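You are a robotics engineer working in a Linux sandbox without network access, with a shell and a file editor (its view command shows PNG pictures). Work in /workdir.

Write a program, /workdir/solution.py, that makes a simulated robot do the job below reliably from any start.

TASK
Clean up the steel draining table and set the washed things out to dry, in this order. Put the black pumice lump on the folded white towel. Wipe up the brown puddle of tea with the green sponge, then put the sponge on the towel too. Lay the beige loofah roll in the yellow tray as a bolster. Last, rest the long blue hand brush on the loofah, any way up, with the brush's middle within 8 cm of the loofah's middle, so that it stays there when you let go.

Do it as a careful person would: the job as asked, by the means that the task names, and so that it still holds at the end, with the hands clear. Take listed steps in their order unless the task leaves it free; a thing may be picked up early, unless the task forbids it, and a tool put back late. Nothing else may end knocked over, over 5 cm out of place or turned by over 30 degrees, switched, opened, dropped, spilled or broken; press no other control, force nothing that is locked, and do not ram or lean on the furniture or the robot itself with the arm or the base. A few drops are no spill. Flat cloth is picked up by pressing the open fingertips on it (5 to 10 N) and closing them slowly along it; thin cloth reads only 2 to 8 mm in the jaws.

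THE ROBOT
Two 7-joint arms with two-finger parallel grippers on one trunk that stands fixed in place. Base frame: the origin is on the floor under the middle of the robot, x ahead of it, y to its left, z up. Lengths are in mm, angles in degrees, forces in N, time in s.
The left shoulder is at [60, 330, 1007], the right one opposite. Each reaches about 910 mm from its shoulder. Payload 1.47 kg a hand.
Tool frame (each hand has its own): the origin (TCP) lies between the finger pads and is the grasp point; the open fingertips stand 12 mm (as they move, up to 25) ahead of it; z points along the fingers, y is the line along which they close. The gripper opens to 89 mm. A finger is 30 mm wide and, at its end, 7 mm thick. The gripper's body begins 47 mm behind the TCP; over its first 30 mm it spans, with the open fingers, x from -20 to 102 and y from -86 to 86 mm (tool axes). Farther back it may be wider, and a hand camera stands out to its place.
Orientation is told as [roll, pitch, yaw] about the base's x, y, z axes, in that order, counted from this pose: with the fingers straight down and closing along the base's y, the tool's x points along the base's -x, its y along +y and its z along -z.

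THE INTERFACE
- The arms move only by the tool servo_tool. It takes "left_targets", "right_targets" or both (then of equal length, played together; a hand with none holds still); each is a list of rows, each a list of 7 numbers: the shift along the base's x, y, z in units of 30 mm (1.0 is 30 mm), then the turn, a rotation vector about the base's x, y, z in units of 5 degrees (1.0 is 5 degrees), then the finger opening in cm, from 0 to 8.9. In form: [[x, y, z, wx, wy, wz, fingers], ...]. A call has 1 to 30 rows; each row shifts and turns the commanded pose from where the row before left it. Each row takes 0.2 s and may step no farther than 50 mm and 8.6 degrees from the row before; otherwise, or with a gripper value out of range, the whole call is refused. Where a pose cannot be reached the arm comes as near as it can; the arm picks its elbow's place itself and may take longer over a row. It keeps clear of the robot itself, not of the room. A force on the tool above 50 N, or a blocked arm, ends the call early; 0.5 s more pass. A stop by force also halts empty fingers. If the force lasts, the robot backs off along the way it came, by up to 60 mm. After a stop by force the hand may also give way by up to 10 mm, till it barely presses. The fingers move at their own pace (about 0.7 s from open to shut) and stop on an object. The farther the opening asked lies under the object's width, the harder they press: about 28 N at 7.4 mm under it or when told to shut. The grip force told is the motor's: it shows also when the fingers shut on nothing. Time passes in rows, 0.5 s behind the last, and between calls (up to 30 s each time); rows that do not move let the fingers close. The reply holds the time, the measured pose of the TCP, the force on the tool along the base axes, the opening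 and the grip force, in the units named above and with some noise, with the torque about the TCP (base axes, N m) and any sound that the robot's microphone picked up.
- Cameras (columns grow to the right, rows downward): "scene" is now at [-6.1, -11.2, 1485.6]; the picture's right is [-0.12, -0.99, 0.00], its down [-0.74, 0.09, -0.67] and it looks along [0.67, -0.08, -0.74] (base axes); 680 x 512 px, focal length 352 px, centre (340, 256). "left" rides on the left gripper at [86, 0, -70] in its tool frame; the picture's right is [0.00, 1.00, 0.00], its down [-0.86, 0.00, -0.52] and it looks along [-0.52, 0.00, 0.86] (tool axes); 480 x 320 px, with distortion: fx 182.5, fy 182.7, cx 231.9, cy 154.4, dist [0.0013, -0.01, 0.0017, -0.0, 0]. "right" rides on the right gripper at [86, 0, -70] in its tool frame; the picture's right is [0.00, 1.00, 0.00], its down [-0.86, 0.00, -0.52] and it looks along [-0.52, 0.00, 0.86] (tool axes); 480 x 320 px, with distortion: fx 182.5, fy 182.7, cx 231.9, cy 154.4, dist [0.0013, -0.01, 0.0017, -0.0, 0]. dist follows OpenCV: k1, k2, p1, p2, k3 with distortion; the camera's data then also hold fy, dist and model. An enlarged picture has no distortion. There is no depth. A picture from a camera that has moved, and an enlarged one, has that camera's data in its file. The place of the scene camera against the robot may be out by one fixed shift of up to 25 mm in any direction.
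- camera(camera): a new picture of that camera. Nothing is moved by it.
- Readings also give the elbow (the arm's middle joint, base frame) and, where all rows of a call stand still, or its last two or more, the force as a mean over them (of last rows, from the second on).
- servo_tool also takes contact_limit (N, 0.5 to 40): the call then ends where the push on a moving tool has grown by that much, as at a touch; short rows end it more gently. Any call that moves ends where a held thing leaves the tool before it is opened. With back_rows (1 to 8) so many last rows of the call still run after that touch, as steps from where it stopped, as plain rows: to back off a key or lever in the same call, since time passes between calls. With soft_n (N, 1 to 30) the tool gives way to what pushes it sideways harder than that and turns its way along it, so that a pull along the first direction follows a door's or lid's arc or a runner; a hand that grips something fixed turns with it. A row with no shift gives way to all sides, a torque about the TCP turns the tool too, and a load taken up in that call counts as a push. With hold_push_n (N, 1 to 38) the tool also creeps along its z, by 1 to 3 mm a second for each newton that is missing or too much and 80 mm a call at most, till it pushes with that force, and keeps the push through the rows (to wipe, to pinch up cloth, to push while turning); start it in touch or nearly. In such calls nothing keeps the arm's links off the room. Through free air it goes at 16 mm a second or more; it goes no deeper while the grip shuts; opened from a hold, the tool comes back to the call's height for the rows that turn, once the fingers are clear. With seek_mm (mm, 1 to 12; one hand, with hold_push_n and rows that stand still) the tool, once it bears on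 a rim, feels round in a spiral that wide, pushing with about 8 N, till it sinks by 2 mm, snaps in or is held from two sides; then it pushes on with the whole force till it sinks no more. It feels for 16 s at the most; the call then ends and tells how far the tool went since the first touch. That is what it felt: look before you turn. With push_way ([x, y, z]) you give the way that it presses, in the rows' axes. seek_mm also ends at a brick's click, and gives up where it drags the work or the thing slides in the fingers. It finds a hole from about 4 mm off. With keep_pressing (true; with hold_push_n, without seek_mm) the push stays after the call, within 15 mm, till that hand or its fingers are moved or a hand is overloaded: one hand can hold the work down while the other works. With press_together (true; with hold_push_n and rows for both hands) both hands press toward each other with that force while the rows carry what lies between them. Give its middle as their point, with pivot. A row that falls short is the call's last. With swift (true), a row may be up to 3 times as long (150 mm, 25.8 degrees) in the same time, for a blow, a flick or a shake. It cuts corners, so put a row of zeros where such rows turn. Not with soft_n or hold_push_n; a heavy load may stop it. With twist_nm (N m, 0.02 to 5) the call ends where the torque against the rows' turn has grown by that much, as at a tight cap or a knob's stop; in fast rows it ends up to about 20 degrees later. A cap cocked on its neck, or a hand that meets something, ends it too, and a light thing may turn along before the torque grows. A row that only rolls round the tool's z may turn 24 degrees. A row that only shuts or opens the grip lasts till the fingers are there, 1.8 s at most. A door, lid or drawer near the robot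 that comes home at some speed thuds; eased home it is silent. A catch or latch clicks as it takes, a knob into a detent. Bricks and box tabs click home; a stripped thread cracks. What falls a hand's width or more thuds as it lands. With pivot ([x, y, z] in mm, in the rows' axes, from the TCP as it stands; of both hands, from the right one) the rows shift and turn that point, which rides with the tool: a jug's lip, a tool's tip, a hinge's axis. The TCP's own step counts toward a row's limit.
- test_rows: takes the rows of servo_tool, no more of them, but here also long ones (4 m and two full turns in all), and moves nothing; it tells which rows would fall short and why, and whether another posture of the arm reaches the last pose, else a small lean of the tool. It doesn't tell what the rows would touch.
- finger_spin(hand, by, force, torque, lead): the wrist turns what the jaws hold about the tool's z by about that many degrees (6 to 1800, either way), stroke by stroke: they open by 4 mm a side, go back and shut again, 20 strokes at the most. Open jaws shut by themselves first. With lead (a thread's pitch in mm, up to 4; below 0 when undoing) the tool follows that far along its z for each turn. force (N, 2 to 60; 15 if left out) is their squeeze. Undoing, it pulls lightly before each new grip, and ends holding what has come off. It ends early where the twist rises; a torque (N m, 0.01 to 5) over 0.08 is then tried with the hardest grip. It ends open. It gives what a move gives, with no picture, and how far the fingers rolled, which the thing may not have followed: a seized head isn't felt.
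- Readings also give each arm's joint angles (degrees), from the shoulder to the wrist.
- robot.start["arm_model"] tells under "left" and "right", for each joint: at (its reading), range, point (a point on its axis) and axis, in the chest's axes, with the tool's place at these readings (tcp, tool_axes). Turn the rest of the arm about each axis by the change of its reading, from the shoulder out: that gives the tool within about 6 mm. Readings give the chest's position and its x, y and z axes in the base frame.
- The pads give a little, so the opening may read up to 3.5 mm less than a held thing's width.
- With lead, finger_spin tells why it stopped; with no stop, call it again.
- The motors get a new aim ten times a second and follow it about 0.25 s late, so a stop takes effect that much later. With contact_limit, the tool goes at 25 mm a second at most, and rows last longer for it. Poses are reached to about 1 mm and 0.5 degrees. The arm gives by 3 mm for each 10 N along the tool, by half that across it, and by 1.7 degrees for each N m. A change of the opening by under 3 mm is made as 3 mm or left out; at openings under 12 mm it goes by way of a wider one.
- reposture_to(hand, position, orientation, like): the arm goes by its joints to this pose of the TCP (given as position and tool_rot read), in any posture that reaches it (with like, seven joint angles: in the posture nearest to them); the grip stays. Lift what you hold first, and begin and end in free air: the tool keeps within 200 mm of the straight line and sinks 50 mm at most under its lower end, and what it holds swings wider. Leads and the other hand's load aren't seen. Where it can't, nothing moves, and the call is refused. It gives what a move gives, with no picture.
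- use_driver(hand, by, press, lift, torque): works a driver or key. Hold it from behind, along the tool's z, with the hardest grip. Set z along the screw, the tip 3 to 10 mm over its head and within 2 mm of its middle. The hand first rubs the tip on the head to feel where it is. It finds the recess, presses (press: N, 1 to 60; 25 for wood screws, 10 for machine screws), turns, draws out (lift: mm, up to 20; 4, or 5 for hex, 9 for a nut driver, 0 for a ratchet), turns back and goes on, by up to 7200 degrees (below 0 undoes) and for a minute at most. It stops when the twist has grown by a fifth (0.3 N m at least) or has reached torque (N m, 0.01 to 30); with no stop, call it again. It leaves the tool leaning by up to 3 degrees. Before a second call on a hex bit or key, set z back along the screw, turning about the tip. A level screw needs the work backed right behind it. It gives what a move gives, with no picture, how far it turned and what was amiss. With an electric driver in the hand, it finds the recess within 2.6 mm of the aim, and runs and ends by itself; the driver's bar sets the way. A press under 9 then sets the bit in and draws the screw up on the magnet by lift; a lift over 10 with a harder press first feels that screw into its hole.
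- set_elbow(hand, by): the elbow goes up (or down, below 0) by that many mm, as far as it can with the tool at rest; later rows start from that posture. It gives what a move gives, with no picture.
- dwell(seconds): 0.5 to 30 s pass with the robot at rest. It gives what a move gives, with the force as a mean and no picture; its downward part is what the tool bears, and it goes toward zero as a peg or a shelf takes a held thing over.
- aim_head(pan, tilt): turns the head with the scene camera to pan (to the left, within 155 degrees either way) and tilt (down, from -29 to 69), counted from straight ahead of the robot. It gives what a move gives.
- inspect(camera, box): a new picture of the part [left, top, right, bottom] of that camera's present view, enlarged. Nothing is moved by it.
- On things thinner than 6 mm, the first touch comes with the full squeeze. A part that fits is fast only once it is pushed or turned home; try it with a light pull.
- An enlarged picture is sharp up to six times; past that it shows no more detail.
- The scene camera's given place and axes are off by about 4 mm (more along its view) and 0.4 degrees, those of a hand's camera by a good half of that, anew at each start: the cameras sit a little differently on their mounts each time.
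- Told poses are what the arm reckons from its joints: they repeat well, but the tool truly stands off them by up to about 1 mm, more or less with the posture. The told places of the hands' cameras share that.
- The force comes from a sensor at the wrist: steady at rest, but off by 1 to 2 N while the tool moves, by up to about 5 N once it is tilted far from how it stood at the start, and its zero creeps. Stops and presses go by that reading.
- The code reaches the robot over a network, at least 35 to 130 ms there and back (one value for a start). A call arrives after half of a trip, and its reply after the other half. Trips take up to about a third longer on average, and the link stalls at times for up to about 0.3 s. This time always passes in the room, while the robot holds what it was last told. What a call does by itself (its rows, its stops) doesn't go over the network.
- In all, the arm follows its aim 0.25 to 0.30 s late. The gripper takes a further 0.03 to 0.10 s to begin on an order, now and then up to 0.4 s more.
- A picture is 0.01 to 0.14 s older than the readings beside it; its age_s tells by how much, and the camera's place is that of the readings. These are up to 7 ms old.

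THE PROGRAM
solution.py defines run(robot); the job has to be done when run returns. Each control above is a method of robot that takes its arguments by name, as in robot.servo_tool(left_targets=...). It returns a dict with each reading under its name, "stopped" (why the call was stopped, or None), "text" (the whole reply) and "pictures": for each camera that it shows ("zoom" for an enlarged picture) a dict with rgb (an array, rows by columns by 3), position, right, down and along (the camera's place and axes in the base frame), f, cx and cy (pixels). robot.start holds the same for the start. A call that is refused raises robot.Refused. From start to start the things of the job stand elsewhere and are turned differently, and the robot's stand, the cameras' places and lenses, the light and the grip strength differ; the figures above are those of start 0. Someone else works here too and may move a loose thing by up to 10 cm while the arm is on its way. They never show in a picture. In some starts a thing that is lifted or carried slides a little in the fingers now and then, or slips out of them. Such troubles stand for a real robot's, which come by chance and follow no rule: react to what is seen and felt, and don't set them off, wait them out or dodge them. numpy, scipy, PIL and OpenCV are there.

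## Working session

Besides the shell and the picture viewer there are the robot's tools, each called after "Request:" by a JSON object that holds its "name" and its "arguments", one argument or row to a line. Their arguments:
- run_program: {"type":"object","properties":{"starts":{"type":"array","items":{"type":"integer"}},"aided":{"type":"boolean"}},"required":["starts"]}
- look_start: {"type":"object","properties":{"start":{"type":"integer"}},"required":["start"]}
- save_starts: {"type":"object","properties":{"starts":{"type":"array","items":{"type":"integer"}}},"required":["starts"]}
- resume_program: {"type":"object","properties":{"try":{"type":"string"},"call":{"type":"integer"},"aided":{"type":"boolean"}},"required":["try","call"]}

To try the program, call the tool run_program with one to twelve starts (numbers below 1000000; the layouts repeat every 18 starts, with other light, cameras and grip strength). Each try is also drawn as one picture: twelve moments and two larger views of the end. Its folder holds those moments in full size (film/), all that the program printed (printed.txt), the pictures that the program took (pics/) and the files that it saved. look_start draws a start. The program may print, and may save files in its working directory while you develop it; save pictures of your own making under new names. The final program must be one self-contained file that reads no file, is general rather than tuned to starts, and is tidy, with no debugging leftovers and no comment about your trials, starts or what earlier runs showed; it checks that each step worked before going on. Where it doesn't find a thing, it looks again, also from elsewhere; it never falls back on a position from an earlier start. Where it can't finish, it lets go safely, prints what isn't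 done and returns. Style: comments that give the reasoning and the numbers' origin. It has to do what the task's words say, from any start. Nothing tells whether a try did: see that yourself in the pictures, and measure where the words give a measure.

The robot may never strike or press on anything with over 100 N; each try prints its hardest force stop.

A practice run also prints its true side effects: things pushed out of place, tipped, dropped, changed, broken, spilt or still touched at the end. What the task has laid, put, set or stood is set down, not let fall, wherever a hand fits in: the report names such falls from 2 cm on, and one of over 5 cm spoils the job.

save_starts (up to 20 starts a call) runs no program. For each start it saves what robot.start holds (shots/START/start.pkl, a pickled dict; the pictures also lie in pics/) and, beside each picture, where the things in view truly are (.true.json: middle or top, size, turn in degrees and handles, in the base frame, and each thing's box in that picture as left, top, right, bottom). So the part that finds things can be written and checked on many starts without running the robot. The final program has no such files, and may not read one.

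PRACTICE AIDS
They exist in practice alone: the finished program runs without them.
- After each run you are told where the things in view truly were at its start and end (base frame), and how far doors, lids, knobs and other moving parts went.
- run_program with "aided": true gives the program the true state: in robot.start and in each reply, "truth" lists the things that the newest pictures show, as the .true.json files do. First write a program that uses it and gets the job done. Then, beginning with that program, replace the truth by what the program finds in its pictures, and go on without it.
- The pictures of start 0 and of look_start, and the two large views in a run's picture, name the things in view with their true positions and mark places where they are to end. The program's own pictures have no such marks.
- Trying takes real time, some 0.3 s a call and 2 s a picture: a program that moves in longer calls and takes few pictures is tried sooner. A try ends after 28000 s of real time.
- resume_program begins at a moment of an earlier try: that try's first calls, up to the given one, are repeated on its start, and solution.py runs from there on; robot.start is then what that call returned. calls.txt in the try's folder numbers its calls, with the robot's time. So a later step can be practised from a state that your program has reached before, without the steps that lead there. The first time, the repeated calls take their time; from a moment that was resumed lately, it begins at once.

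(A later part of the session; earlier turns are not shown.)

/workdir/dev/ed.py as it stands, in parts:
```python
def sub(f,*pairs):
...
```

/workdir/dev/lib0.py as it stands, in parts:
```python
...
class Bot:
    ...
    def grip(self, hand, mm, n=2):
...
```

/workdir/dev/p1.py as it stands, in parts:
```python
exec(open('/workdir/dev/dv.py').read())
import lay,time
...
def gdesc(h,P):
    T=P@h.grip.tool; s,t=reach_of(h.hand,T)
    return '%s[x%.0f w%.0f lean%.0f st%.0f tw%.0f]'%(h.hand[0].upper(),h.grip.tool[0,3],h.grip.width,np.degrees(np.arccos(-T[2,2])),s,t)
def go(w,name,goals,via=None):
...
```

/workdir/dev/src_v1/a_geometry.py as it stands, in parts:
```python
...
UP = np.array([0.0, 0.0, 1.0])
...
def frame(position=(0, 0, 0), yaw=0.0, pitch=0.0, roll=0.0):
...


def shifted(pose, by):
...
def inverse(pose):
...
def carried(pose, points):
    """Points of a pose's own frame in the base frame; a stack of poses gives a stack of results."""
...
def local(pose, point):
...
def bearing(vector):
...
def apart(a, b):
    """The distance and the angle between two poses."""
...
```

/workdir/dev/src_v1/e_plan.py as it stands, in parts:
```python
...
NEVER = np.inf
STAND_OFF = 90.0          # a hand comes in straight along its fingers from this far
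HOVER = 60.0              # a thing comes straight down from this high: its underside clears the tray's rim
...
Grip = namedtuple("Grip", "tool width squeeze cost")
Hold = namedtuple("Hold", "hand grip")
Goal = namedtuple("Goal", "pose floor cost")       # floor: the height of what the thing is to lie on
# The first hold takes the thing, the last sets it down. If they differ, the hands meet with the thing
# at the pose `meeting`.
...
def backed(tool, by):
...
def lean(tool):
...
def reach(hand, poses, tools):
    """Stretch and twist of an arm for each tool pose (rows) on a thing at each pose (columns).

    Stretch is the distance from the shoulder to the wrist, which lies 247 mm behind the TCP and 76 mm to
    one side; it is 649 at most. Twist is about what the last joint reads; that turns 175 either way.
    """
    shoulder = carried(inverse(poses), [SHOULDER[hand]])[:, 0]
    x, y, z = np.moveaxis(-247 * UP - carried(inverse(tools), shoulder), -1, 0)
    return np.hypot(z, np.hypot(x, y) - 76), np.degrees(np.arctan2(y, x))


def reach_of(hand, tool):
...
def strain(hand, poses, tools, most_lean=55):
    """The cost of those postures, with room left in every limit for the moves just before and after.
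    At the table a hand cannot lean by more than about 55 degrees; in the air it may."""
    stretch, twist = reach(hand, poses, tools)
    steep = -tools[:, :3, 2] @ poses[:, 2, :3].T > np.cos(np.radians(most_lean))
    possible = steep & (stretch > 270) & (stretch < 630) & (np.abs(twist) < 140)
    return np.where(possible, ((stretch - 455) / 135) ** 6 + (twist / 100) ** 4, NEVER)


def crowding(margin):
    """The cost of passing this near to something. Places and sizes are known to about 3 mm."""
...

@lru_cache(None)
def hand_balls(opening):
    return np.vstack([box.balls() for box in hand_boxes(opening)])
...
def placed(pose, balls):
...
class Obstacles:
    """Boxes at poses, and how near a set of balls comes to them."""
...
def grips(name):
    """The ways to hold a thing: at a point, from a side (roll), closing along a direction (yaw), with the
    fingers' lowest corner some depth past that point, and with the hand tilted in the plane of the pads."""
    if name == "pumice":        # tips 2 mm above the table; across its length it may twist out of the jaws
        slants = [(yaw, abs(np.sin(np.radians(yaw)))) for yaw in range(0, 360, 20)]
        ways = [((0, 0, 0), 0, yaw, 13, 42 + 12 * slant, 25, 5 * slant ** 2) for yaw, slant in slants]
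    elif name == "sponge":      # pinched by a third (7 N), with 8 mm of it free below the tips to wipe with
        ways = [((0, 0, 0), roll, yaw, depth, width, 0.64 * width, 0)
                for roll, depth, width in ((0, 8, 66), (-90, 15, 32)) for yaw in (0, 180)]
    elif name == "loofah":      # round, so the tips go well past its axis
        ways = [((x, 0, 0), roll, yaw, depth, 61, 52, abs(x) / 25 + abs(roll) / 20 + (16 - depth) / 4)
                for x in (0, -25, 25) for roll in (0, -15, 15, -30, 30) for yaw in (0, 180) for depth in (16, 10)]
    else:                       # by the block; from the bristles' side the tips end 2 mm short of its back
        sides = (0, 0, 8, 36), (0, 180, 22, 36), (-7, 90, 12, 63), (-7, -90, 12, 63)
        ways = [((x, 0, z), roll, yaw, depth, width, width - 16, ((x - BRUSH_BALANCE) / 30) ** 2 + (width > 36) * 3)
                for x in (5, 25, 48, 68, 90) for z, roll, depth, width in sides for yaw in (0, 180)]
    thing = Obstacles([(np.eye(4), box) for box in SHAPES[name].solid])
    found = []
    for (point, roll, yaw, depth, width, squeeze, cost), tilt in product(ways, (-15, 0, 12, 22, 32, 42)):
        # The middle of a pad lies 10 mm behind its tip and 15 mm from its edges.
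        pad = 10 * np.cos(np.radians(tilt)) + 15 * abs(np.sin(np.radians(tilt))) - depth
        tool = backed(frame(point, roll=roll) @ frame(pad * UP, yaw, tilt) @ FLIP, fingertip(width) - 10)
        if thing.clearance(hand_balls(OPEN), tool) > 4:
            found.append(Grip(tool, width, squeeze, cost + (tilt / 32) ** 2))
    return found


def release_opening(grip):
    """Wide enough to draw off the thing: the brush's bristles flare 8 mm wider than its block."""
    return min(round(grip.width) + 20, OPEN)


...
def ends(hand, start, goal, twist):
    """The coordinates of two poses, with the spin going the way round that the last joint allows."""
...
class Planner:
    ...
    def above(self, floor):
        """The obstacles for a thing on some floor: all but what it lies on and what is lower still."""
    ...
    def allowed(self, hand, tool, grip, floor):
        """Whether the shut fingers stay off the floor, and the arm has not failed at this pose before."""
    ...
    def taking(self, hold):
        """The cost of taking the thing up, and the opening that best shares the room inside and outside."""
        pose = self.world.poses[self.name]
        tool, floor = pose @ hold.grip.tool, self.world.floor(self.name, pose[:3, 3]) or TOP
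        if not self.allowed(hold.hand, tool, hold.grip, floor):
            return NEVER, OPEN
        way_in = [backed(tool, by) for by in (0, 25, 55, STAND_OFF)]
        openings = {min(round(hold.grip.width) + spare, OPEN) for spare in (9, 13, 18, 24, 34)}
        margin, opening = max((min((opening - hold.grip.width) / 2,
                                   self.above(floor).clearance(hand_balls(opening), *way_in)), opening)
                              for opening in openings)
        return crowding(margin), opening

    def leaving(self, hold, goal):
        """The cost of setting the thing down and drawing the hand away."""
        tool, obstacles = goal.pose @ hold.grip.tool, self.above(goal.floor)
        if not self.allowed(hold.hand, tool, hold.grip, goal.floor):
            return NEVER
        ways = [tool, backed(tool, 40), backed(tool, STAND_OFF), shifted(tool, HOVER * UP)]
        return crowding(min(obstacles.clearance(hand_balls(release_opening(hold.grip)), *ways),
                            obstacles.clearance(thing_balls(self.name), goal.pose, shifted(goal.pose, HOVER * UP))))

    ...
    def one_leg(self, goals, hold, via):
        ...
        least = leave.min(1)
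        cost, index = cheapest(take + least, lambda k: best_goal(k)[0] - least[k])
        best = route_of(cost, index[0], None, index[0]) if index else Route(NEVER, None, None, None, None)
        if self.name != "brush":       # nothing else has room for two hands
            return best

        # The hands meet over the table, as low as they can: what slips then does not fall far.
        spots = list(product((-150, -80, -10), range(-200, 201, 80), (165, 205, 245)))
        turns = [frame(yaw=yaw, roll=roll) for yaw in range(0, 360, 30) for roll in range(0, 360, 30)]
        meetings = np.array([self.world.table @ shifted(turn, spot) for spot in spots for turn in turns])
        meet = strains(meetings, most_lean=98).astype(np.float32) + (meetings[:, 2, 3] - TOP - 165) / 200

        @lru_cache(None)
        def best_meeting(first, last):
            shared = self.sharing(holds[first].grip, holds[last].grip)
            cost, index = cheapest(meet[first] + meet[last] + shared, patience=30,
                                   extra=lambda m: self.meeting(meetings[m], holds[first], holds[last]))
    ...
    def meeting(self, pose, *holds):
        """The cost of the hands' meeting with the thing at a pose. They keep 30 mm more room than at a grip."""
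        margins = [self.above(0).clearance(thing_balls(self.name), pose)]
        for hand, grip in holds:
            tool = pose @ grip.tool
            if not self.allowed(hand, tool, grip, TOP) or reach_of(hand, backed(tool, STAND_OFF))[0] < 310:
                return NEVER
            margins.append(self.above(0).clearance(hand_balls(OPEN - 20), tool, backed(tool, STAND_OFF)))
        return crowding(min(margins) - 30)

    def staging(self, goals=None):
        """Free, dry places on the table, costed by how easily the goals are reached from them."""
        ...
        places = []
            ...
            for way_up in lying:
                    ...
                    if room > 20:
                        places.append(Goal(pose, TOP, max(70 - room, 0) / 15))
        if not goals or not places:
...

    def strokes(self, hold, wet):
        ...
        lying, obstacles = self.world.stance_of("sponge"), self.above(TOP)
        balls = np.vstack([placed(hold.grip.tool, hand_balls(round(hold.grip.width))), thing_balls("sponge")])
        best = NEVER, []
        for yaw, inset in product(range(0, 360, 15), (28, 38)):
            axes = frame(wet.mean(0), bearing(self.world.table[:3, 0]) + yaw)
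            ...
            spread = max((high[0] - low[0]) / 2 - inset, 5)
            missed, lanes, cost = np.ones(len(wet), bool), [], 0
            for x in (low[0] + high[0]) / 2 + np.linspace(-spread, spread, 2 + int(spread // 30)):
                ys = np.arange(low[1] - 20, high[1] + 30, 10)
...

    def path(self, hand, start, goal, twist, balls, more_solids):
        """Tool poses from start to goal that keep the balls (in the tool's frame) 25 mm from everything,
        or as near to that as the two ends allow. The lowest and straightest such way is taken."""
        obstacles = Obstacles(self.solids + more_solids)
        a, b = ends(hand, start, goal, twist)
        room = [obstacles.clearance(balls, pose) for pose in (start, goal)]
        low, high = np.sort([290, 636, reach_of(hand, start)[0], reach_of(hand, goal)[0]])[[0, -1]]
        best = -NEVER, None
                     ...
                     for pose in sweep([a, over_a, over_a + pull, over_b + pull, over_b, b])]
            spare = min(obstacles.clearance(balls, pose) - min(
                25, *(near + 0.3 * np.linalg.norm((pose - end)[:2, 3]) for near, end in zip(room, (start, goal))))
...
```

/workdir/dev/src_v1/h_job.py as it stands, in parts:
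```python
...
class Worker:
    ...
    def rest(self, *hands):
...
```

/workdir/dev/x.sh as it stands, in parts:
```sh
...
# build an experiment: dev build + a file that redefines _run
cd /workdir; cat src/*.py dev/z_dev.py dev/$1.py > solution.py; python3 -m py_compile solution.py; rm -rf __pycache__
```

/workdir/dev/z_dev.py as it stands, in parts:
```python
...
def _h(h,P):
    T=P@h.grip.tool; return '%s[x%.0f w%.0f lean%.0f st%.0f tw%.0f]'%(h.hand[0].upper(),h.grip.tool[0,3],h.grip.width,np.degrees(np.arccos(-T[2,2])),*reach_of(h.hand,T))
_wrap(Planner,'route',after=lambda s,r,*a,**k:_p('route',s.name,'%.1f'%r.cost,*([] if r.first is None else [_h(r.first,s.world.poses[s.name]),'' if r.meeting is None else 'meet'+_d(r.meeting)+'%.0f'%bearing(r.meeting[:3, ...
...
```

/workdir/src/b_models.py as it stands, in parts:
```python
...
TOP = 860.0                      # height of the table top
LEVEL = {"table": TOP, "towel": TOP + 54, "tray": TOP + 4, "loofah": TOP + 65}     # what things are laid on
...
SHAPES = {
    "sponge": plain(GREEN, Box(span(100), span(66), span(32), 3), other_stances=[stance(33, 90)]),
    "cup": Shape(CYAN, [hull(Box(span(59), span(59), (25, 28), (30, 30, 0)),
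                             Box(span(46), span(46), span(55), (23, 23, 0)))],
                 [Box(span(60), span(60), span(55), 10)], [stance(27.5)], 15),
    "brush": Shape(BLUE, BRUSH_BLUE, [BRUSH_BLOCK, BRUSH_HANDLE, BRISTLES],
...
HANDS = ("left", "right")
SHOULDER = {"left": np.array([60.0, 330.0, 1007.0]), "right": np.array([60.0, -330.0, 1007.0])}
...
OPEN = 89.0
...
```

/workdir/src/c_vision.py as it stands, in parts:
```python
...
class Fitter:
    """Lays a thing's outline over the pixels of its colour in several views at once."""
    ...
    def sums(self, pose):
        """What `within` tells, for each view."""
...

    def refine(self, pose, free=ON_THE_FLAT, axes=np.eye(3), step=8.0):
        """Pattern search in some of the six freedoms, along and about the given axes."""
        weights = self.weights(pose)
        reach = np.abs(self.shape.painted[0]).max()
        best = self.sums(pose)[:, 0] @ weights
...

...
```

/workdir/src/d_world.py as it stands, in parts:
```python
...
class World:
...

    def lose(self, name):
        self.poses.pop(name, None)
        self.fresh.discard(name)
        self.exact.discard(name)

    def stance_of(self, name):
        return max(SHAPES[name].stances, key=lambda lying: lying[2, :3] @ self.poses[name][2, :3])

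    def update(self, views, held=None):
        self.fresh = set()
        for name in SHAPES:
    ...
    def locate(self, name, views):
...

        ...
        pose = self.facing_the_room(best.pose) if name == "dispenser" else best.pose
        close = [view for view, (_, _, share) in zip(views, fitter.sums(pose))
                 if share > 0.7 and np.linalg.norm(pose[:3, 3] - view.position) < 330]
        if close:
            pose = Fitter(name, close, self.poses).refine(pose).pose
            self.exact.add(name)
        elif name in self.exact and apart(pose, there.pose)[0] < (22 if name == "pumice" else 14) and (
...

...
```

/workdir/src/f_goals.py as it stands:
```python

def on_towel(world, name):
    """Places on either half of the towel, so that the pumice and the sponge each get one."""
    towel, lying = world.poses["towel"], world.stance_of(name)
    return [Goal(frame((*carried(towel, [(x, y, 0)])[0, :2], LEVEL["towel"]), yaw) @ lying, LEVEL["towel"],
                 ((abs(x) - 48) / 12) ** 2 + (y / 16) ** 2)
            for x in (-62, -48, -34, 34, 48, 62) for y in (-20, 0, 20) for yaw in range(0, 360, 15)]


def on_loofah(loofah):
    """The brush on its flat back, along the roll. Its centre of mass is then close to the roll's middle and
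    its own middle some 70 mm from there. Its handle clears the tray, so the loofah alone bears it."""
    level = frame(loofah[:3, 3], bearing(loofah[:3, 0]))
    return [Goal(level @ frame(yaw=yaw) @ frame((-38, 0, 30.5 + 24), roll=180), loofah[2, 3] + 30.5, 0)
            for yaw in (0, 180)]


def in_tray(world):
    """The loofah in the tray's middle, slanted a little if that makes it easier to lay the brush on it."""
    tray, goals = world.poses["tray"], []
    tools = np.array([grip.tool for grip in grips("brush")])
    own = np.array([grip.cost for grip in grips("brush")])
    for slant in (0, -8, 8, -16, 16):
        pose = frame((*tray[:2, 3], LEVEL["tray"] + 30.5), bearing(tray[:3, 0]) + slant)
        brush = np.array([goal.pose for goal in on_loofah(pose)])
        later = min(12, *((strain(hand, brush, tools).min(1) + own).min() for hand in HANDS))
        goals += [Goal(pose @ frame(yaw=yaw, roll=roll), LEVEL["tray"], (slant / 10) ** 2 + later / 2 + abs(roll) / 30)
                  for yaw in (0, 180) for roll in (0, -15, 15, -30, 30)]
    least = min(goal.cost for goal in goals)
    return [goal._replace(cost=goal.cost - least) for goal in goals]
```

View /workdir/v/a.png

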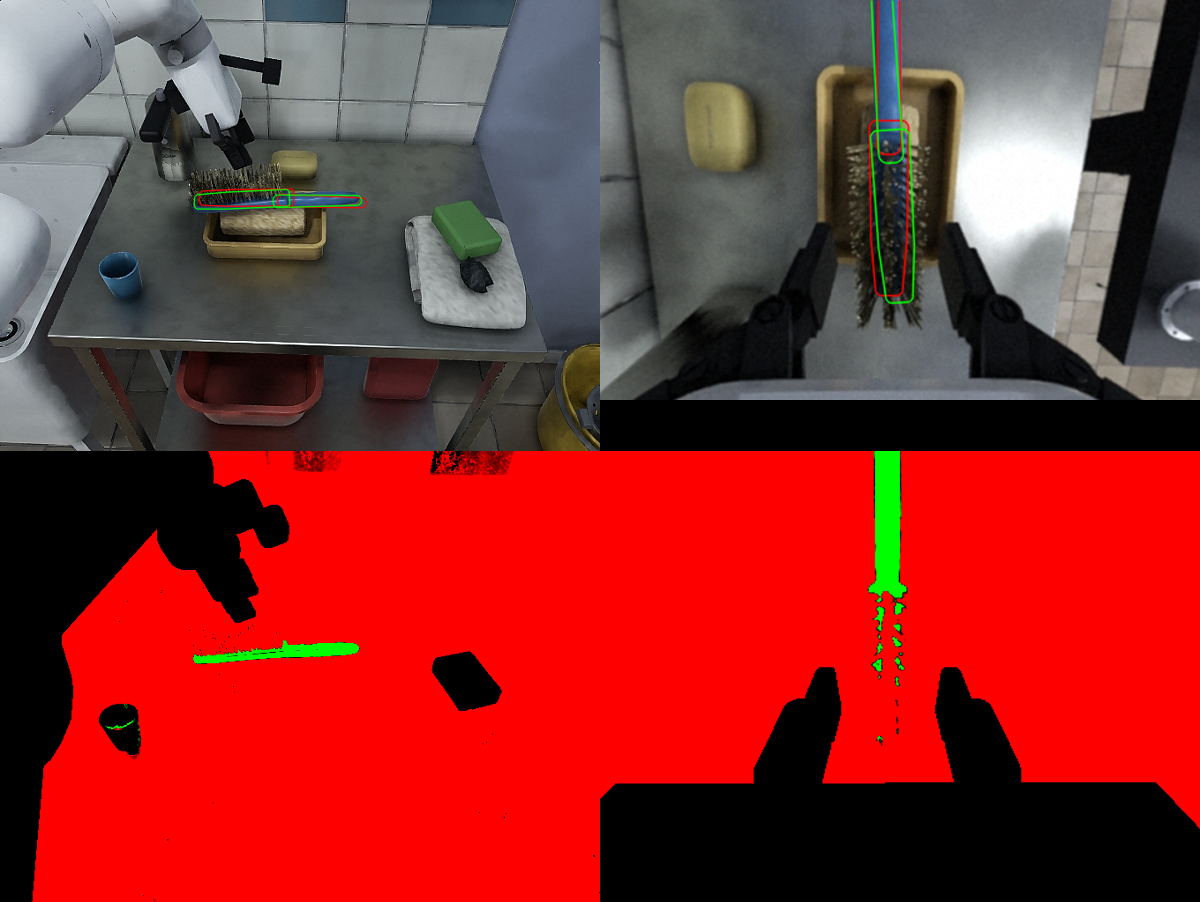

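```bash
cd /workdir && cat > /tmp/ed3.py <<'EOF'
import sys; sys.path.insert(0,'/workdir/dev')
from ed import sub
sub('src/c_vision.py',
('''axes=np.eye(3), step=8.0):
        """Pattern search in some of the six freedoms, along and about the given axes."""
        weights = self.weights(pose)
''','''axes=np.eye(3), step=8.0, trust=1.0):
        """Pattern search in some of the six freedoms, along and about the given axes."""
        weights = self.weights(pose) * trust
'''))
sub('src/d_world.py',
('''        close = [view for view, (_, _, share) in zip(views, fitter.sums(pose))
                 if share > 0.7 and np.linalg.norm(pose[:3, 3] - view.position) < 330]
        if close:
            pose = Fitter(name, close, self.poses).refine(pose).pose
''','''        close = [share > 0.7 and np.linalg.norm(pose[:3, 3] - view.position) < 330
                 for view, (_, _, share) in zip(views, fitter.sums(pose))]
        if any(close):
            pose = fitter.refine(pose, trust=np.where(close, 1, 0.2)).pose
'''),
('''    def lose(self, name):
        self.poses.pop(name, None)
        self.fresh.discard(name)
        self.exact.discard(name)
''','''    def lose(self, name):
        self.poses.pop(name, None)
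        self.fresh.discard(name)
        self.exact.discard(name)

    def assume(self, name, pose):
        """Take a pose from the hand that holds the thing."""
        self.lose(name)
        self.poses[name] = pose
'''))
sub('src/e_plan.py',
('''Goal = namedtuple("Goal", "pose floor cost")       # floor: the height of what the thing is to lie on
''','''Goal = namedtuple("Goal", "pose bearer cost")      # bearer: the name of what the thing is to lie on
'''),
('''    """Stretch and twist of an arm for each tool pose (rows) on a thing at each pose (columns).

    Stretch is the distance from the shoulder to the wrist, which lies 247 mm behind the TCP and 76 mm to
    one side; it is 649 at most. Twist is about what the last joint reads; that turns 175 either way.
    """
    shoulder = carried(inverse(poses), [SHOULDER[hand]])[:, 0]
    x, y, z = np.moveaxis(-247 * UP - carried(inverse(tools), shoulder), -1, 0)
    return np.hypot(z, np.hypot(x, y) - 76), np.degrees(np.arctan2(y, x))
''','''    """Stretch, twist and bend of an arm for each tool pose (rows) on a thing at each pose (columns).

    Stretch is the distance from the shoulder to the wrist, which lies 247 mm behind the TCP and 76 mm to
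    one side; it is 649 at most. Twist is about what the last joint reads; that turns 175 either way.
    Bend is the angle between the hand and the line from the shoulder.
    """
    shoulder = carried(inverse(poses), [SHOULDER[hand]])[:, 0]
    x, y, z = np.moveaxis(-247 * UP - carried(inverse(tools), shoulder), -1, 0)
    across = np.hypot(x, y)
    return np.hypot(z, across - 76), np.degrees(np.arctan2(y, x)), np.degrees(np.arctan2(across, z))
'''),
('''    At the table a hand cannot lean by more than about 55 degrees; in the air it may."""
    stretch, twist = reach(hand, poses, tools)
''','''    At the table a hand cannot lean by more than about 55 degrees; in the air it may. With little bend the
    hand comes into line with the forearm, and the wrist may fold over the other way."""
    stretch, twist, bend = reach(hand, poses, tools)
'''),
('''    return np.where(possible, ((stretch - 455) / 135) ** 6 + (twist / 100) ** 4, NEVER)
''','''    cost = ((stretch - 455) / 135) ** 6 + (twist / 100) ** 4 + (np.maximum(50 - bend, 0) / 12) ** 2
    return np.where(possible, cost, NEVER)
'''),
('''@lru_cache(None)
def thing_balls(name):''','''def arm_balls(hand, tool, opening):
    """The hand and the wrist, in the tool's frame. The wrist of an upright hand stands out towards the
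    shoulder; that of a hand leaning far over may stand out on any side, as the elbow happens to go."""
    spread = (-30, 0, 30) if lean(tool) < 50 else range(0, 360, 45)
    sides = np.radians(np.add(bearing(local(tool, SHOULDER[hand])), spread))
    return np.r_[hand_balls(round(opening)), [(76 * np.cos(side), 76 * np.sin(side), -247, 72) for side in sides]]


@lru_cache(None)
def thing_balls(name):'''),
('''    if name == "pumice":        # tips 2 mm above the table; across its length it may twist out of the jaws
        slants = [(yaw, abs(np.sin(np.radians(yaw)))) for yaw in range(0, 360, 20)]
        ways = [((0, 0, 0), 0, yaw, 13, 42 + 12 * slant, 25, 5 * slant ** 2) for yaw, slant in slants]
''','''    if name == "pumice":        # tips 2 mm above the table, and best across its short side
        slants = [(yaw, abs(np.sin(np.radians(yaw)))) for yaw in range(0, 360, 20)]
        ways = [((-3, 1, 0), 0, yaw, 12, 39 + 21 * slant, 25, 2 * slant ** 2) for yaw, slant in slants]
'''),
('''width, width - 16, ((x''','''width, width - 10, ((x'''),
('''        # The middle of a pad lies''','''        # The pumice narrows upwards. Tilted pads on its ends bear on the slopes and squeeze it out.
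        if name == "pumice" and (tilt > 32 or tilt and width > 47):
            continue
        # The middle of a pad lies'''),
('''            found.append(Grip(tool, width, squeeze, cost + (tilt / 32) ** 2))
''','''            found.append(Grip(tool, width, squeeze, cost + (tilt / (20 if name == "pumice" else 32)) ** 2))
'''),
('''def release_opening(grip):
    """Wide enough to draw off the thing: the brush's bristles flare 8 mm wider than its block."""
    return min(round(grip.width) + 20, OPEN)
''','''def release_opening(grip):
    """Wide enough to draw off any of the things: stray bristles stand 58 mm apart."""
    return np.clip(round(grip.width) + 20, 76, OPEN)
'''),
('''self.above(floor).clearance(hand_balls(opening), *way_in)), opening)
                              for opening in openings)''','''self.above(floor).clearance(arm_balls(hold.hand, tool, opening), *way_in)), opening)
                              for opening in openings)'''),
('''        tool, obstacles = goal.pose @ hold.grip.tool, self.above(goal.floor)
        if not self.allowed(hold.hand, tool, hold.grip, goal.floor):
            return NEVER
        ways = [tool, backed(tool, 40), backed(tool, STAND_OFF), shifted(tool, HOVER * UP)]
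        return crowding(min(obstacles.clearance(hand_balls(release_opening(hold.grip)), *ways),
''','''        tool, obstacles = goal.pose @ hold.grip.tool, self.above(LEVEL[goal.bearer])
        if not self.allowed(hold.hand, tool, hold.grip, LEVEL[goal.bearer]):
            return NEVER
        ways = [tool, backed(tool, 40), backed(tool, STAND_OFF), shifted(tool, HOVER * UP)]
        return crowding(min(obstacles.clearance(arm_balls(hold.hand, tool, release_opening(hold.grip)), *ways),
'''),
('''for yaw in range(0, 360, 30) for roll in range(0, 360, 30)]''','''for yaw in range(0, 360, 15) for roll in range(0, 360, 30)]'''),
('''self.above(0).clearance(hand_balls(OPEN - 20), tool, backed(tool, STAND_OFF)))''','''self.above(0).clearance(arm_balls(hand, tool, OPEN - 20), tool, backed(tool, STAND_OFF)))'''),
('''Goal(pose, TOP, max(70''','''Goal(pose, "table", max(70'''),
('''        balls = np.vstack([placed(hold.grip.tool, hand_balls(round(hold.grip.width))), thing_balls("sponge")])
        best = NEVER, []
''','''        best = NEVER, []
'''),
('''            missed, lanes, cost = np.ones(len(wet), bool), [], 0
''','''            arm = arm_balls(hold.hand, axes @ lying @ hold.grip.tool, hold.grip.width)
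            balls = np.r_[placed(hold.grip.tool, arm), thing_balls("sponge")]
            missed, lanes, cost = np.ones(len(wet), bool), [], 0
'''),
('''    def path(self, hand, start, goal, twist, balls, more_solids):
        """Tool poses from start to goal that keep the balls (in the tool's frame) 25 mm from everything,
        or as near to that as the two ends allow. The lowest and straightest such way is taken."""
        obstacles = Obstacles(self.solids + more_solids)
        a, b = ends(hand, start, goal, twist)
        room = [obstacles.clearance(balls, pose) for pose in (start, goal)]
''','''    def path(self, hand, start, goal, twist, opening, load, more_solids):
        """Tool poses from start to goal that keep the hand and its load (balls in the tool's frame) 25 mm
        from everything, or as near to that as the two ends allow. The lowest and straightest way is taken."""
        obstacles = Obstacles(self.solids + more_solids)

        def clearance(pose):
            return obstacles.clearance(np.r_[arm_balls(hand, pose, opening), load], pose)

        a, b = ends(hand, start, goal, twist)
        room = clearance(start), clearance(goal)
'''),
('''            spare = min(obstacles.clearance(balls, pose) - min(''','''            spare = min(clearance(pose) - min('''))
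open('/workdir/src/f_goals.py','w').write('''

def on_towel(world, name):
    """Places on either half of the towel, so that the pumice and the sponge each get one."""
    towel, lying = world.poses["towel"], world.stance_of(name)
    return [Goal(frame((*carried(towel, [(x, y, 0)])[0, :2], LEVEL["towel"]), yaw) @ lying, "towel",
                 ((abs(x) - 48) / 12) ** 2 + (y / 16) ** 2)
            for x in (-62, -48, -34, 34, 48, 62) for y in (-20, 0, 20) for yaw in range(0, 360, 15)]


def on_loofah(loofah):
    """The brush on its flat back, along the roll, tilted 5 degrees as it comes to rest. Its centre of mass
    is then well within the roll's length, and its middle 68 mm from the roll's (32 along, 59.5 above).
    Its handle clears the tray, so the loofah alone bears it."""
    level = frame(loofah[:3, 3], bearing(loofah[:3, 0]))
    return [Goal(level @ frame(yaw=yaw) @ frame((-32, 0, 59.5), pitch=5, roll=180), "loofah", 0) for yaw in (0, 180)]


def in_tray(world):
    """The loofah in the tray's middle, slanted a little if that makes it easier to lay the brush on it."""
    tray, goals = world.poses["tray"], []
    tools = np.array([grip.tool for grip in grips("brush")])
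    own = np.array([grip.cost for grip in grips("brush")])
    for slant in (0, -8, 8, -16, 16):
        pose = frame((*tray[:2, 3], LEVEL["tray"]), bearing(tray[:3, 0]) + slant) @ SHAPES["loofah"].stances[0]
        brush = np.array([goal.pose for goal in on_loofah(pose)])
        later = min(12, *((strain(hand, brush, tools).min(1) + own).min() for hand in HANDS))
        goals += [Goal(pose @ frame(yaw=yaw, roll=roll), "tray", (slant / 10) ** 2 + later / 2 + abs(roll) / 30)
                  for yaw in (0, 180) for roll in (0, -15, 15, -30, 30)]
    least = min(goal.cost for goal in goals)
    return [goal._replace(cost=goal.cost - least) for goal in goals]
''')
sub('dev/p1.py',("s,t=reach_of(h.hand,T)","s,t,b=reach_of(h.hand,T)"),("st%.0f tw%.0f]'","st%.0f tw%.0f b%.0f]'"),("np.degrees(np.arccos(-T[2,2])),s,t)","np.degrees(np.arccos(-T[2,2])),s,t,b)"))
sub('dev/z_dev.py',("st%.0f tw%.0f]'","st%.0f tw%.0f b%.0f]'"))
EOF
python3 /tmp/ed3.py && (python3 dev/p1.py 0 1 2 3 4 5 6 7 8 > /tmp/pa.txt 2>&1 & python3 dev/p1.py 9 10 11 12 13 14 15 16 17 > /tmp/pb.txt 2>&1; wait; cat /tmp/pa.txt /tmp/pb.txt | grep -v lanes | cut -c1-250)
```

```text
{'pumice': 42, 'sponge': 24, 'loofah': 344, 'brush': 194} 181
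0
    pumice 9.5 L[x-3 w57 lean0 st527 tw88 b102] take0.0/89  L[x-3 w57 lean0 st432 tw-6 b104] leave0.0 [510. 130. 874.] gc0.4 RELAY 0.8s
    pumice 0.4 R[x-6 w39 lean12 st526 tw-17 b90] take0.0/73  R[x-6 w39 lean12 st503 tw2 b96] leave0.0 [ 668. -350.  928.] gc0.0  0.4s
    sponge 0.2 R[x-2 w66 lean12 st393 tw48 b97] take0.0/89  R[x-2 w66 lean12 st509 tw-8 b96] leave0.0 [ 664. -254.  930.] gc0.0  0.1s
    loofah 2.3 L[x-19 w61 lean32 st506 tw16 b69] take0.0/85  L[x-19 w61 lean32 st566 tw5 b68] leave0.0 [735.  31. 894.] gc0.0  0.9s
    brush 6.9 R[x75 w36 lean32 st542 tw-21 b71] take0.0/70 MEET [ 680.  170. 1105.] yaw-165 R[x75 w36 lean90 st485 tw-14 b49] L[x30 w36 lean90 st390 tw15 b58] L[x30 w36 lean27 st576 tw5 b78] leave0.0 [765.  20. 954.] gc0.0  2.1s
1
    pumice 2.9 L[x2 w46 lean22 st326 tw87 b106] take0.0/80  L[x2 w46 lean22 st555 tw-1 b83] leave0.0 [ 522. -200.  928.] gc0.0  0.3s
    sponge 0.2 R[x-2 w66 lean12 st435 tw37 b95] take0.0/89  R[x-2 w66 lean12 st474 tw2 b97] leave0.0 [ 618. -200.  930.] gc0.0  0.1s
    loofah 1.6 L[x-2 w61 lean12 st496 tw65 b99] take0.0/89  L[x-2 w61 lean12 st585 tw-72 b98] leave0.0 [689. 123. 894.] gc0.2  1.8s
    brush 11.4 R[x99 w36 lean42 st610 tw68 b82] take0.0/70 MEET [ 540.  -50. 1065.] yaw165 R[x99 w36 lean90 st554 tw7 b126] L[x53 w36 lean90 st569 tw-6 b117] L[x53 w36 lean27 st576 tw-75 b99] leave0.0 [690.  91. 954.] gc0.0  5.0s
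2
    pumice 4.3 R[x-8 w46 lean22 st566 tw42 b84] take2.6/59  R[x-8 w46 lean22 st487 tw7 b85] leave0.0 [ 696. -289.  928.] gc0.0  0.3s
    sponge 1.2 R[x-3 w66 lean22 st364 tw51 b92] take0.0/89  R[x-3 w66 lean22 st576 tw-1 b83] leave0.0 [ 786. -323.  930.] gc0.0  0.3s
    loofah 0.9 L[x4 w61 lean22 st485 tw10 b81] take0.0/89  L[x4 w61 lean22 st572 tw23 b81] leave0.0 [713.  18. 894.] gc0.0  1.3s
    brush 9.5 R[x39 w36 lean42 st577 tw-20 b59] take0.0/70 MEET [ 680.   90. 1105.] yaw15 R[x39 w36 lean90 st540 tw-14 b45] L[x-0 w36 lean90 st426 tw16 b50] L[x-0 w36 lean17 st579 tw23 b91] leave0.0 [681.  21. 954.] gc0.0  6.4s
3
    pumice 1.5 R[x2 w39 lean22 st530 tw-1 b79] take0.0/73  R[x2 w39 lean22 st566 tw-3 b83] leave0.0 [ 773. -294.  928.] gc0.0  0.4s
    sponge 1.6 R[x-5 w66 lean32 st351 tw51 b82] take0.0/89  R[x-5 w66 lean32 st566 tw7 b72] leave0.0 [ 805. -204.  930.] gc0.0  0.2s
    loofah 1.1 L[x-2 w61 lean12 st526 tw13 b91] take0.7/79  L[x-2 w61 lean12 st557 tw31 b92] leave0.0 [663.  52. 894.] gc0.0  1.1s
    brush 7.7 R[x95 w36 lean22 st572 tw-24 b82] take0.8/54 MEET [ 680.   60. 1105.] yaw-165 R[x95 w36 lean90 st451 tw-11 b72] L[x51 w36 lean90 st410 tw14 b57] L[x51 w36 lean17 st539 tw32 b93] leave0.0 [695.  55. 954.] gc0.0  2.5s
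4
    pumice 1.6 R[x-8 w39 lean22 st571 tw17 b79] take0.0/73  R[x-8 w39 lean22 st487 tw7 b85] leave0.0 [ 691. -234.  928.] gc0.0  0.3s
    sponge 0.2 R[x-2 w66 lean12 st456 tw45 b95] take0.0/89  R[x-2 w66 lean12 st445 tw6 b98] leave0.0 [ 595. -246.  930.] gc0.0  0.1s
    loofah 3.6 L[x-6 w61 lean35 st552 tw103 b91] take0.0/89  L[x-6 w61 lean32 st552 tw23 b70] leave0.0 [747.  50. 894.] gc0.5  1.2s
    brush 11.8 R[x39 w36 lean42 st604 tw-15 b57] take0.0/60 MEET [ 660. -180. 1105.] yaw0 R[x39 w36 lean90 st426 tw-14 b55] L[x-0 w36 lean90 st539 tw15 b40] L[x-0 w36 lean17 st595 tw20 b90] leave0.0 [715.  52. 954.] gc0.0  6.8s
5
    pumice 9.3 L[x-3 w57 lean0 st448 tw-67 b104] take0.0/89  L[x-3 w57 lean0 st428 tw-37 b104] leave0.0 [510. 140. 874.] gc0.5 RELAY 0.8s
    pumice 0.5 R[x-6 w39 lean12 st550 tw-49 b94] take0.0/73  R[x-6 w39 lean12 st412 tw-10 b100] leave0.0 [ 563. -250.  928.] gc0.0  0.4s
    sponge 0.2 R[x-2 w66 lean12 st412 tw42 b96] take0.0/89  R[x-2 w66 lean12 st504 tw8 b96] leave0.0 [ 659. -250.  930.] gc0.0  0.2s
    loofah 1.0 L[x4 w61 lean22 st502 tw10 b80] take0.0/89  L[x4 w61 lean22 st574 tw25 b81] leave0.0 [736.  67. 894.] gc0.0  0.9s
    brush 6.9 R[x73 w36 lean22 st581 tw-11 b81] take0.0/70 MEET [ 680. -100. 1105.] yaw180 R[x73 w36 lean90 st394 tw-13 b71] L[x30 w36 lean90 st490 tw14 b47] L[x30 w36 lean27 st572 tw25 b81] leave0.0 [768.  68. 954.] gc0.0  1.9s
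6
    pumice 4.3 R[x-0 w46 lean12 st616 tw-82 b99] take0.4/70  R[x-0 w46 lean12 st486 tw-2 b96] leave0.0 [ 639. -254.  928.] gc0.0  0.4s
    sponge 0.6 R[x-3 w66 lean22 st380 tw46 b89] take0.0/89  R[x-3 w66 lean22 st533 tw8 b84] leave0.0 [ 735. -240.  930.] gc0.0  0.2s
    loofah 2.3 L[x-4 w61 lean22 st541 tw80 b98] take0.0/89  L[x-4 w61 lean22 st593 tw-66 b92] leave0.0 [712.  80. 894.] gc0.0  1.5s
    brush 9.6 R[x59 w36 lean42 st574 tw-18 b58] take0.0/70 MEET [ 540.  -20. 1065.] yaw0 R[x59 w36 lean90 st563 tw5 b102] L[x16 w36 lean90 st563 tw-5 b106] L[x16 w36 lean37 st576 tw-70 b91] leave0.0 [708. 112. 954.] gc0.0  6.4s
7
    pumice 2.7 L[x-0 w39 lean12 st338 tw-16 b96] take0.0/73  L[x-0 w39 lean12 st605 tw4 b93] leave0.0 [ 523. -206.  928.] gc0.0  0.2s
    sponge 0.3 R[x-2 w66 lean12 st477 tw40 b94] take0.0/89  R[x-2 w66 lean12 st473 tw3 b97] leave0.0 [ 619. -210.  930.] gc0.0  0.1s
    loofah 2.4 L[x-4 w61 lean22 st574 tw92 b103] take0.0/89  L[x-4 w61 lean22 st578 tw60 b90] leave0.0 [729. 151. 894.] gc0.0  1.3s
    brush 8.5 R[x77 w36 lean42 st574 tw-33 b62] take0.0/70 MEET [ 730. -130. 1105.] yaw180 R[x77 w36 lean90 st384 tw-17 b50] L[x30 w36 lean90 st547 tw13 b46] L[x30 w36 lean27 st582 tw60 b92] leave0.0 [754. 172. 954.] gc0.0  1.6s
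8
    pumice 2.9 R[x-6 w39 lean12 st601 tw46 b92] take1.0/57  R[x-6 w39 lean12 st413 tw-10 b100] leave0.0 [ 564. -250.  928.] gc0.0  0.3s
    sponge 0.2 R[x-2 w66 lean12 st412 tw42 b96] take0.0/89  R[x-2 w66 lean12 st505 tw8 b96] leave0.0 [ 660. -250.  930.] gc0.0  0.1s
    loofah 1.6 L[x-2 w61 lean12 st527 tw82 b101] take0.7/79  L[x-2 w61 lean12 st564 tw13 b91] leave0.0 [678.  52. 894.] gc0.0  1.5s
    brush 6.1 R[x32 w36 lean32 st537 tw-23 b72] take0.0/60 MEET [ 680. -100. 1105.] yaw180 R[x32 w36 lean90 st404 tw-14 b59] L[x71 w36 lean90 st477 tw12 b58] L[x71 w36 lean17 st522 tw14 b91] leave0.0 [709.  45. 954.] gc0.0  2.3s
{'pumice': 42, 'sponge': 24, 'loofah': 344, 'brush': 194} 181
9
    pumice 2.7 R[x-8 w46 lean22 st590 tw-68 b92] take0.0/80  R[x-8 w46 lean22 st483 tw-2 b85] leave0.0 [ 689. -257.  928.] gc0.0  0.3s
    sponge 0.1 R[x0 w66 lean0 st453 tw40 b104] take0.0/89  R[x0 w66 lean0 st497 tw10 b109] leave0.0 [ 597. -283.  930.] gc0.0  0.1s
    loofah 1.0 L[x-4 w61 lean22 st547 tw-72 b95] take0.0/85  L[x-4 w61 lean22 st557 tw27 b82] leave0.0 [709.  50. 894.] gc0.0  1.3s
    brush 6.7 R[x73 w36 lean22 st583 tw-23 b82] take0.0/60 MEET [ 680.  220. 1105.] yaw-165 R[x73 w36 lean90 st535 tw-11 b57] L[x30 w36 lean90 st392 tw14 b65] L[x30 w36 lean27 st555 tw27 b82] leave0.0 [741.  50. 954.] gc0.0  2.4s
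10
    pumice 1.5 R[x0 w46 lean15 st529 tw81 b104] take0.0/80  R[x0 w46 lean15 st347 tw-6 b131] leave0.0 [ 212. -586.  928.] gc0.0  0.5s
    sponge 3.0 R[x2 w66 lean15 st300 tw31 b123] take0.0/89  R[x2 w66 lean15 st336 tw-4 b132] leave0.0 [ 274. -512.  930.] gc0.0  0.0s
    loofah 0.3 R[x-2 w61 lean12 st543 tw4 b90] take0.0/89  R[x-2 w61 lean12 st386 tw45 b99] leave0.0 [ 538. -354.  894.] gc0.0  0.8s
    brush 34.6 R[x52 w36 lean15 st459 tw124 b98] take0.0/70 MEET [ 573. -191. 1105.] yaw-30 R[x52 w36 lean90 st438 tw-11 b91] L[x-4 w36 lean90 st490 tw14 b48] L[x-4 w36 lean39 st569 tw35 b64] leave13.1 [ 326. -396.  890.] gc3.9 RELAY 7.3s
    brush 5.4 R[x52 w36 lean18 st346 tw-25 b124] take4.8/49  R[x52 w36 lean20 st527 tw41 b124] leave0.0 [ 513. -374.  954.] gc0.0  1.8s
11
    pumice 0.1 R[x-3 w39 lean0 st547 tw9 b102] take0.0/73  R[x-3 w39 lean0 st495 tw-4 b109] leave0.0 [ 598. -295.  928.] gc0.0  0.5s
    sponge 0.3 R[x-2 w66 lean12 st393 tw48 b97] take0.0/89  R[x-2 w66 lean12 st530 tw-1 b95] leave0.0 [ 692. -319.  930.] gc0.0  0.2s
    loofah 2.1 L[x27 w61 lean12 st534 tw-94 b104] take0.0/89  L[x27 w61 lean12 st545 tw41 b94] leave0.0 [667.  55. 894.] gc0.0  1.9s
    brush 6.3 R[x73 w36 lean22 st571 tw-19 b82] take0.0/70 MEET [ 680.   90. 1105.] yaw180 R[x73 w36 lean90 st441 tw-15 b48] L[x30 w36 lean90 st437 tw12 b68] L[x30 w36 lean27 st531 tw42 b86] leave0.0 [698.  62. 954.] gc0.0  2.4s
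12
    pumice 1.3 R[x-6 w39 lean12 st587 tw-14 b89] take0.0/73  R[x-6 w39 lean12 st512 tw-0 b96] leave0.0 [ 678. -328.  928.] gc0.0  0.3s
    sponge 0.2 R[x-2 w66 lean12 st393 tw48 b97] take0.0/89  R[x-2 w66 lean12 st523 tw6 b95] leave0.0 [ 676. -232.  930.] gc0.0  0.1s
    loofah 1.3 L[x-4 w61 lean22 st530 tw86 b101] take0.0/89  L[x-4 w61 lean22 st561 tw18 b80] leave0.0 [706.  22. 894.] gc0.0  1.8s
    brush 7.9 R[x30 w36 lean22 st598 tw-18 b81] take0.7/54 MEET [ 680.  -70. 1105.] yaw180 R[x30 w36 lean90 st438 tw-12 b67] L[x73 w36 lean90 st439 tw15 b49] L[x73 w36 lean27 st518 tw19 b81] leave0.0 [738.  16. 954.] gc0.0  2.0s
13
    pumice 9.6 L[x-3 w52 lean0 st333 tw-15 b108] take0.0/86  L[x-3 w52 lean0 st381 tw-30 b106] leave0.0 [470. 180. 874.] gc1.2 RELAY 0.8s
    pumice 0.5 R[x-0 w39 lean12 st552 tw41 b92] take0.0/73  R[x-0 w39 lean12 st467 tw7 b97] leave0.0 [ 618. -250.  928.] gc0.0  0.4s
    sponge 0.1 R[x0 w66 lean0 st453 tw40 b104] take0.0/89  R[x0 w66 lean0 st433 tw5 b111] leave0.0 [ 522. -250.  930.] gc0.0  0.1s
    loofah 2.0 L[x-6 w61 lean32 st524 tw86 b99] take0.0/85  L[x-6 w61 lean32 st544 tw-76 b93] leave0.0 [660.  80. 894.] gc0.0  1.6s
    brush 7.4 R[x30 w36 lean22 st592 tw-23 b82] take0.0/70 MEET [ 680. -180. 1105.] yaw165 R[x30 w36 lean90 st387 tw-14 b61] L[x73 w36 lean90 st518 tw11 b59] L[x73 w36 lean27 st555 tw-75 b100] leave0.0 [660.  48. 954.] gc0.0  5.5s
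14
    pumice 1.7 R[x2 w46 lean22 st561 tw36 b82] take0.0/80  R[x2 w46 lean22 st468 tw2 b86] leave0.0 [ 666. -243.  928.] gc0.0  0.3s
    sponge 0.8 R[x-3 w66 lean22 st380 tw46 b89] take0.0/89  R[x-3 w66 lean22 st560 tw-8 b84] leave0.0 [ 762. -241.  930.] gc0.0  0.2s
    loofah 6.3 L[x6 w61 lean43 st452 tw3 b66] take0.6/89  L[x6 w61 lean32 st566 tw-69 b89] leave0.0 [701.  80. 894.] gc1.2  0.8s
    brush 10.4 R[x-2 w36 lean32 st579 tw-34 b74] take0.0/70 MEET [ 610.  140. 1105.] yaw15 R[x-2 w36 lean90 st479 tw-14 b50] L[x43 w36 lean90 st391 tw15 b57] L[x43 w36 lean17 st611 tw-62 b98] leave0.0 [697. 112. 954.] gc0.0  6.1s
15
    pumice 1.6 R[x2 w39 lean22 st570 tw-14 b79] take0.0/73  R[x2 w39 lean22 st472 tw6 b86] leave0.0 [ 668. -228.  928.] gc0.0  0.3s
    sponge 0.8 R[x-3 w66 lean22 st380 tw46 b89] take0.0/89  R[x-3 w66 lean22 st562 tw-9 b83] leave0.0 [ 764. -234.  930.] gc0.0  0.2s
    loofah 5.0 L[x6 w61 lean43 st437 tw4 b66] take0.0/89  L[x6 w61 lean32 st492 tw23 b72] leave0.0 [705. 112. 894.] gc1.0  0.9s
    brush 6.3 R[x73 w36 lean22 st577 tw-24 b82] take0.0/70 MEET [ 680.   60. 1105.] yaw180 R[x73 w36 lean90 st429 tw-15 b52] L[x30 w36 lean90 st441 tw12 b64] L[x30 w36 lean27 st526 tw20 b81] leave0.0 [737. 111. 954.] gc0.0  2.2s
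16
    pumice 0.4 R[x-0 w39 lean12 st538 tw-40 b92] take0.0/73  R[x-0 w39 lean12 st496 tw-3 b96] leave0.0 [ 654. -298.  928.] gc0.0  0.4s
    sponge 0.7 R[x-3 w66 lean22 st410 tw53 b91] take0.0/89  R[x-3 w66 lean22 st543 tw-3 b84] leave0.0 [ 750. -298.  930.] gc0.0  0.2s
    loofah 1.2 L[x6 w61 lean32 st524 tw16 b69] take0.0/89  L[x6 w61 lean32 st553 tw35 b73] leave0.0 [721.  12. 894.] gc0.0  0.7s
    brush 7.8 R[x97 w36 lean32 st562 tw-21 b71] take0.0/70 MEET [ 730.  170. 1105.] yaw-165 R[x97 w36 lean90 st506 tw-13 b50] L[x53 w36 lean90 st417 tw14 b57] L[x53 w36 lean27 st566 tw32 b82] leave0.0 [753.  13. 954.] gc0.0  1.6s
17
    pumice 1.5 L[x-6 w39 lean12 st380 tw-3 b94] take0.0/73  L[x-6 w39 lean12 st592 tw2 b93] leave0.0 [ 537. -184.  928.] gc0.0  0.2s
    sponge 0.2 R[x-2 w66 lean12 st435 tw37 b95] take0.0/89  R[x-2 w66 lean12 st487 tw2 b97] leave0.0 [ 631. -200.  930.] gc0.0  0.2s
    loofah 1.1 L[x2 w61 lean12 st531 tw-65 b98] take0.0/89  L[x2 w61 lean12 st575 tw-74 b99] leave0.0 [678. 130. 894.] gc0.0  1.4s
    brush 7.3 R[x75 w36 lean32 st556 tw-31 b73] take0.0/60 MEET [ 680.  -50. 1105.] yaw180 R[x75 w36 lean90 st371 tw-17 b52] L[x28 w36 lean90 st498 tw11 b65] L[x28 w36 lean17 st584 tw-74 b102] leave0.0 [678.  98. 954.] gc0.0  2.4s
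```

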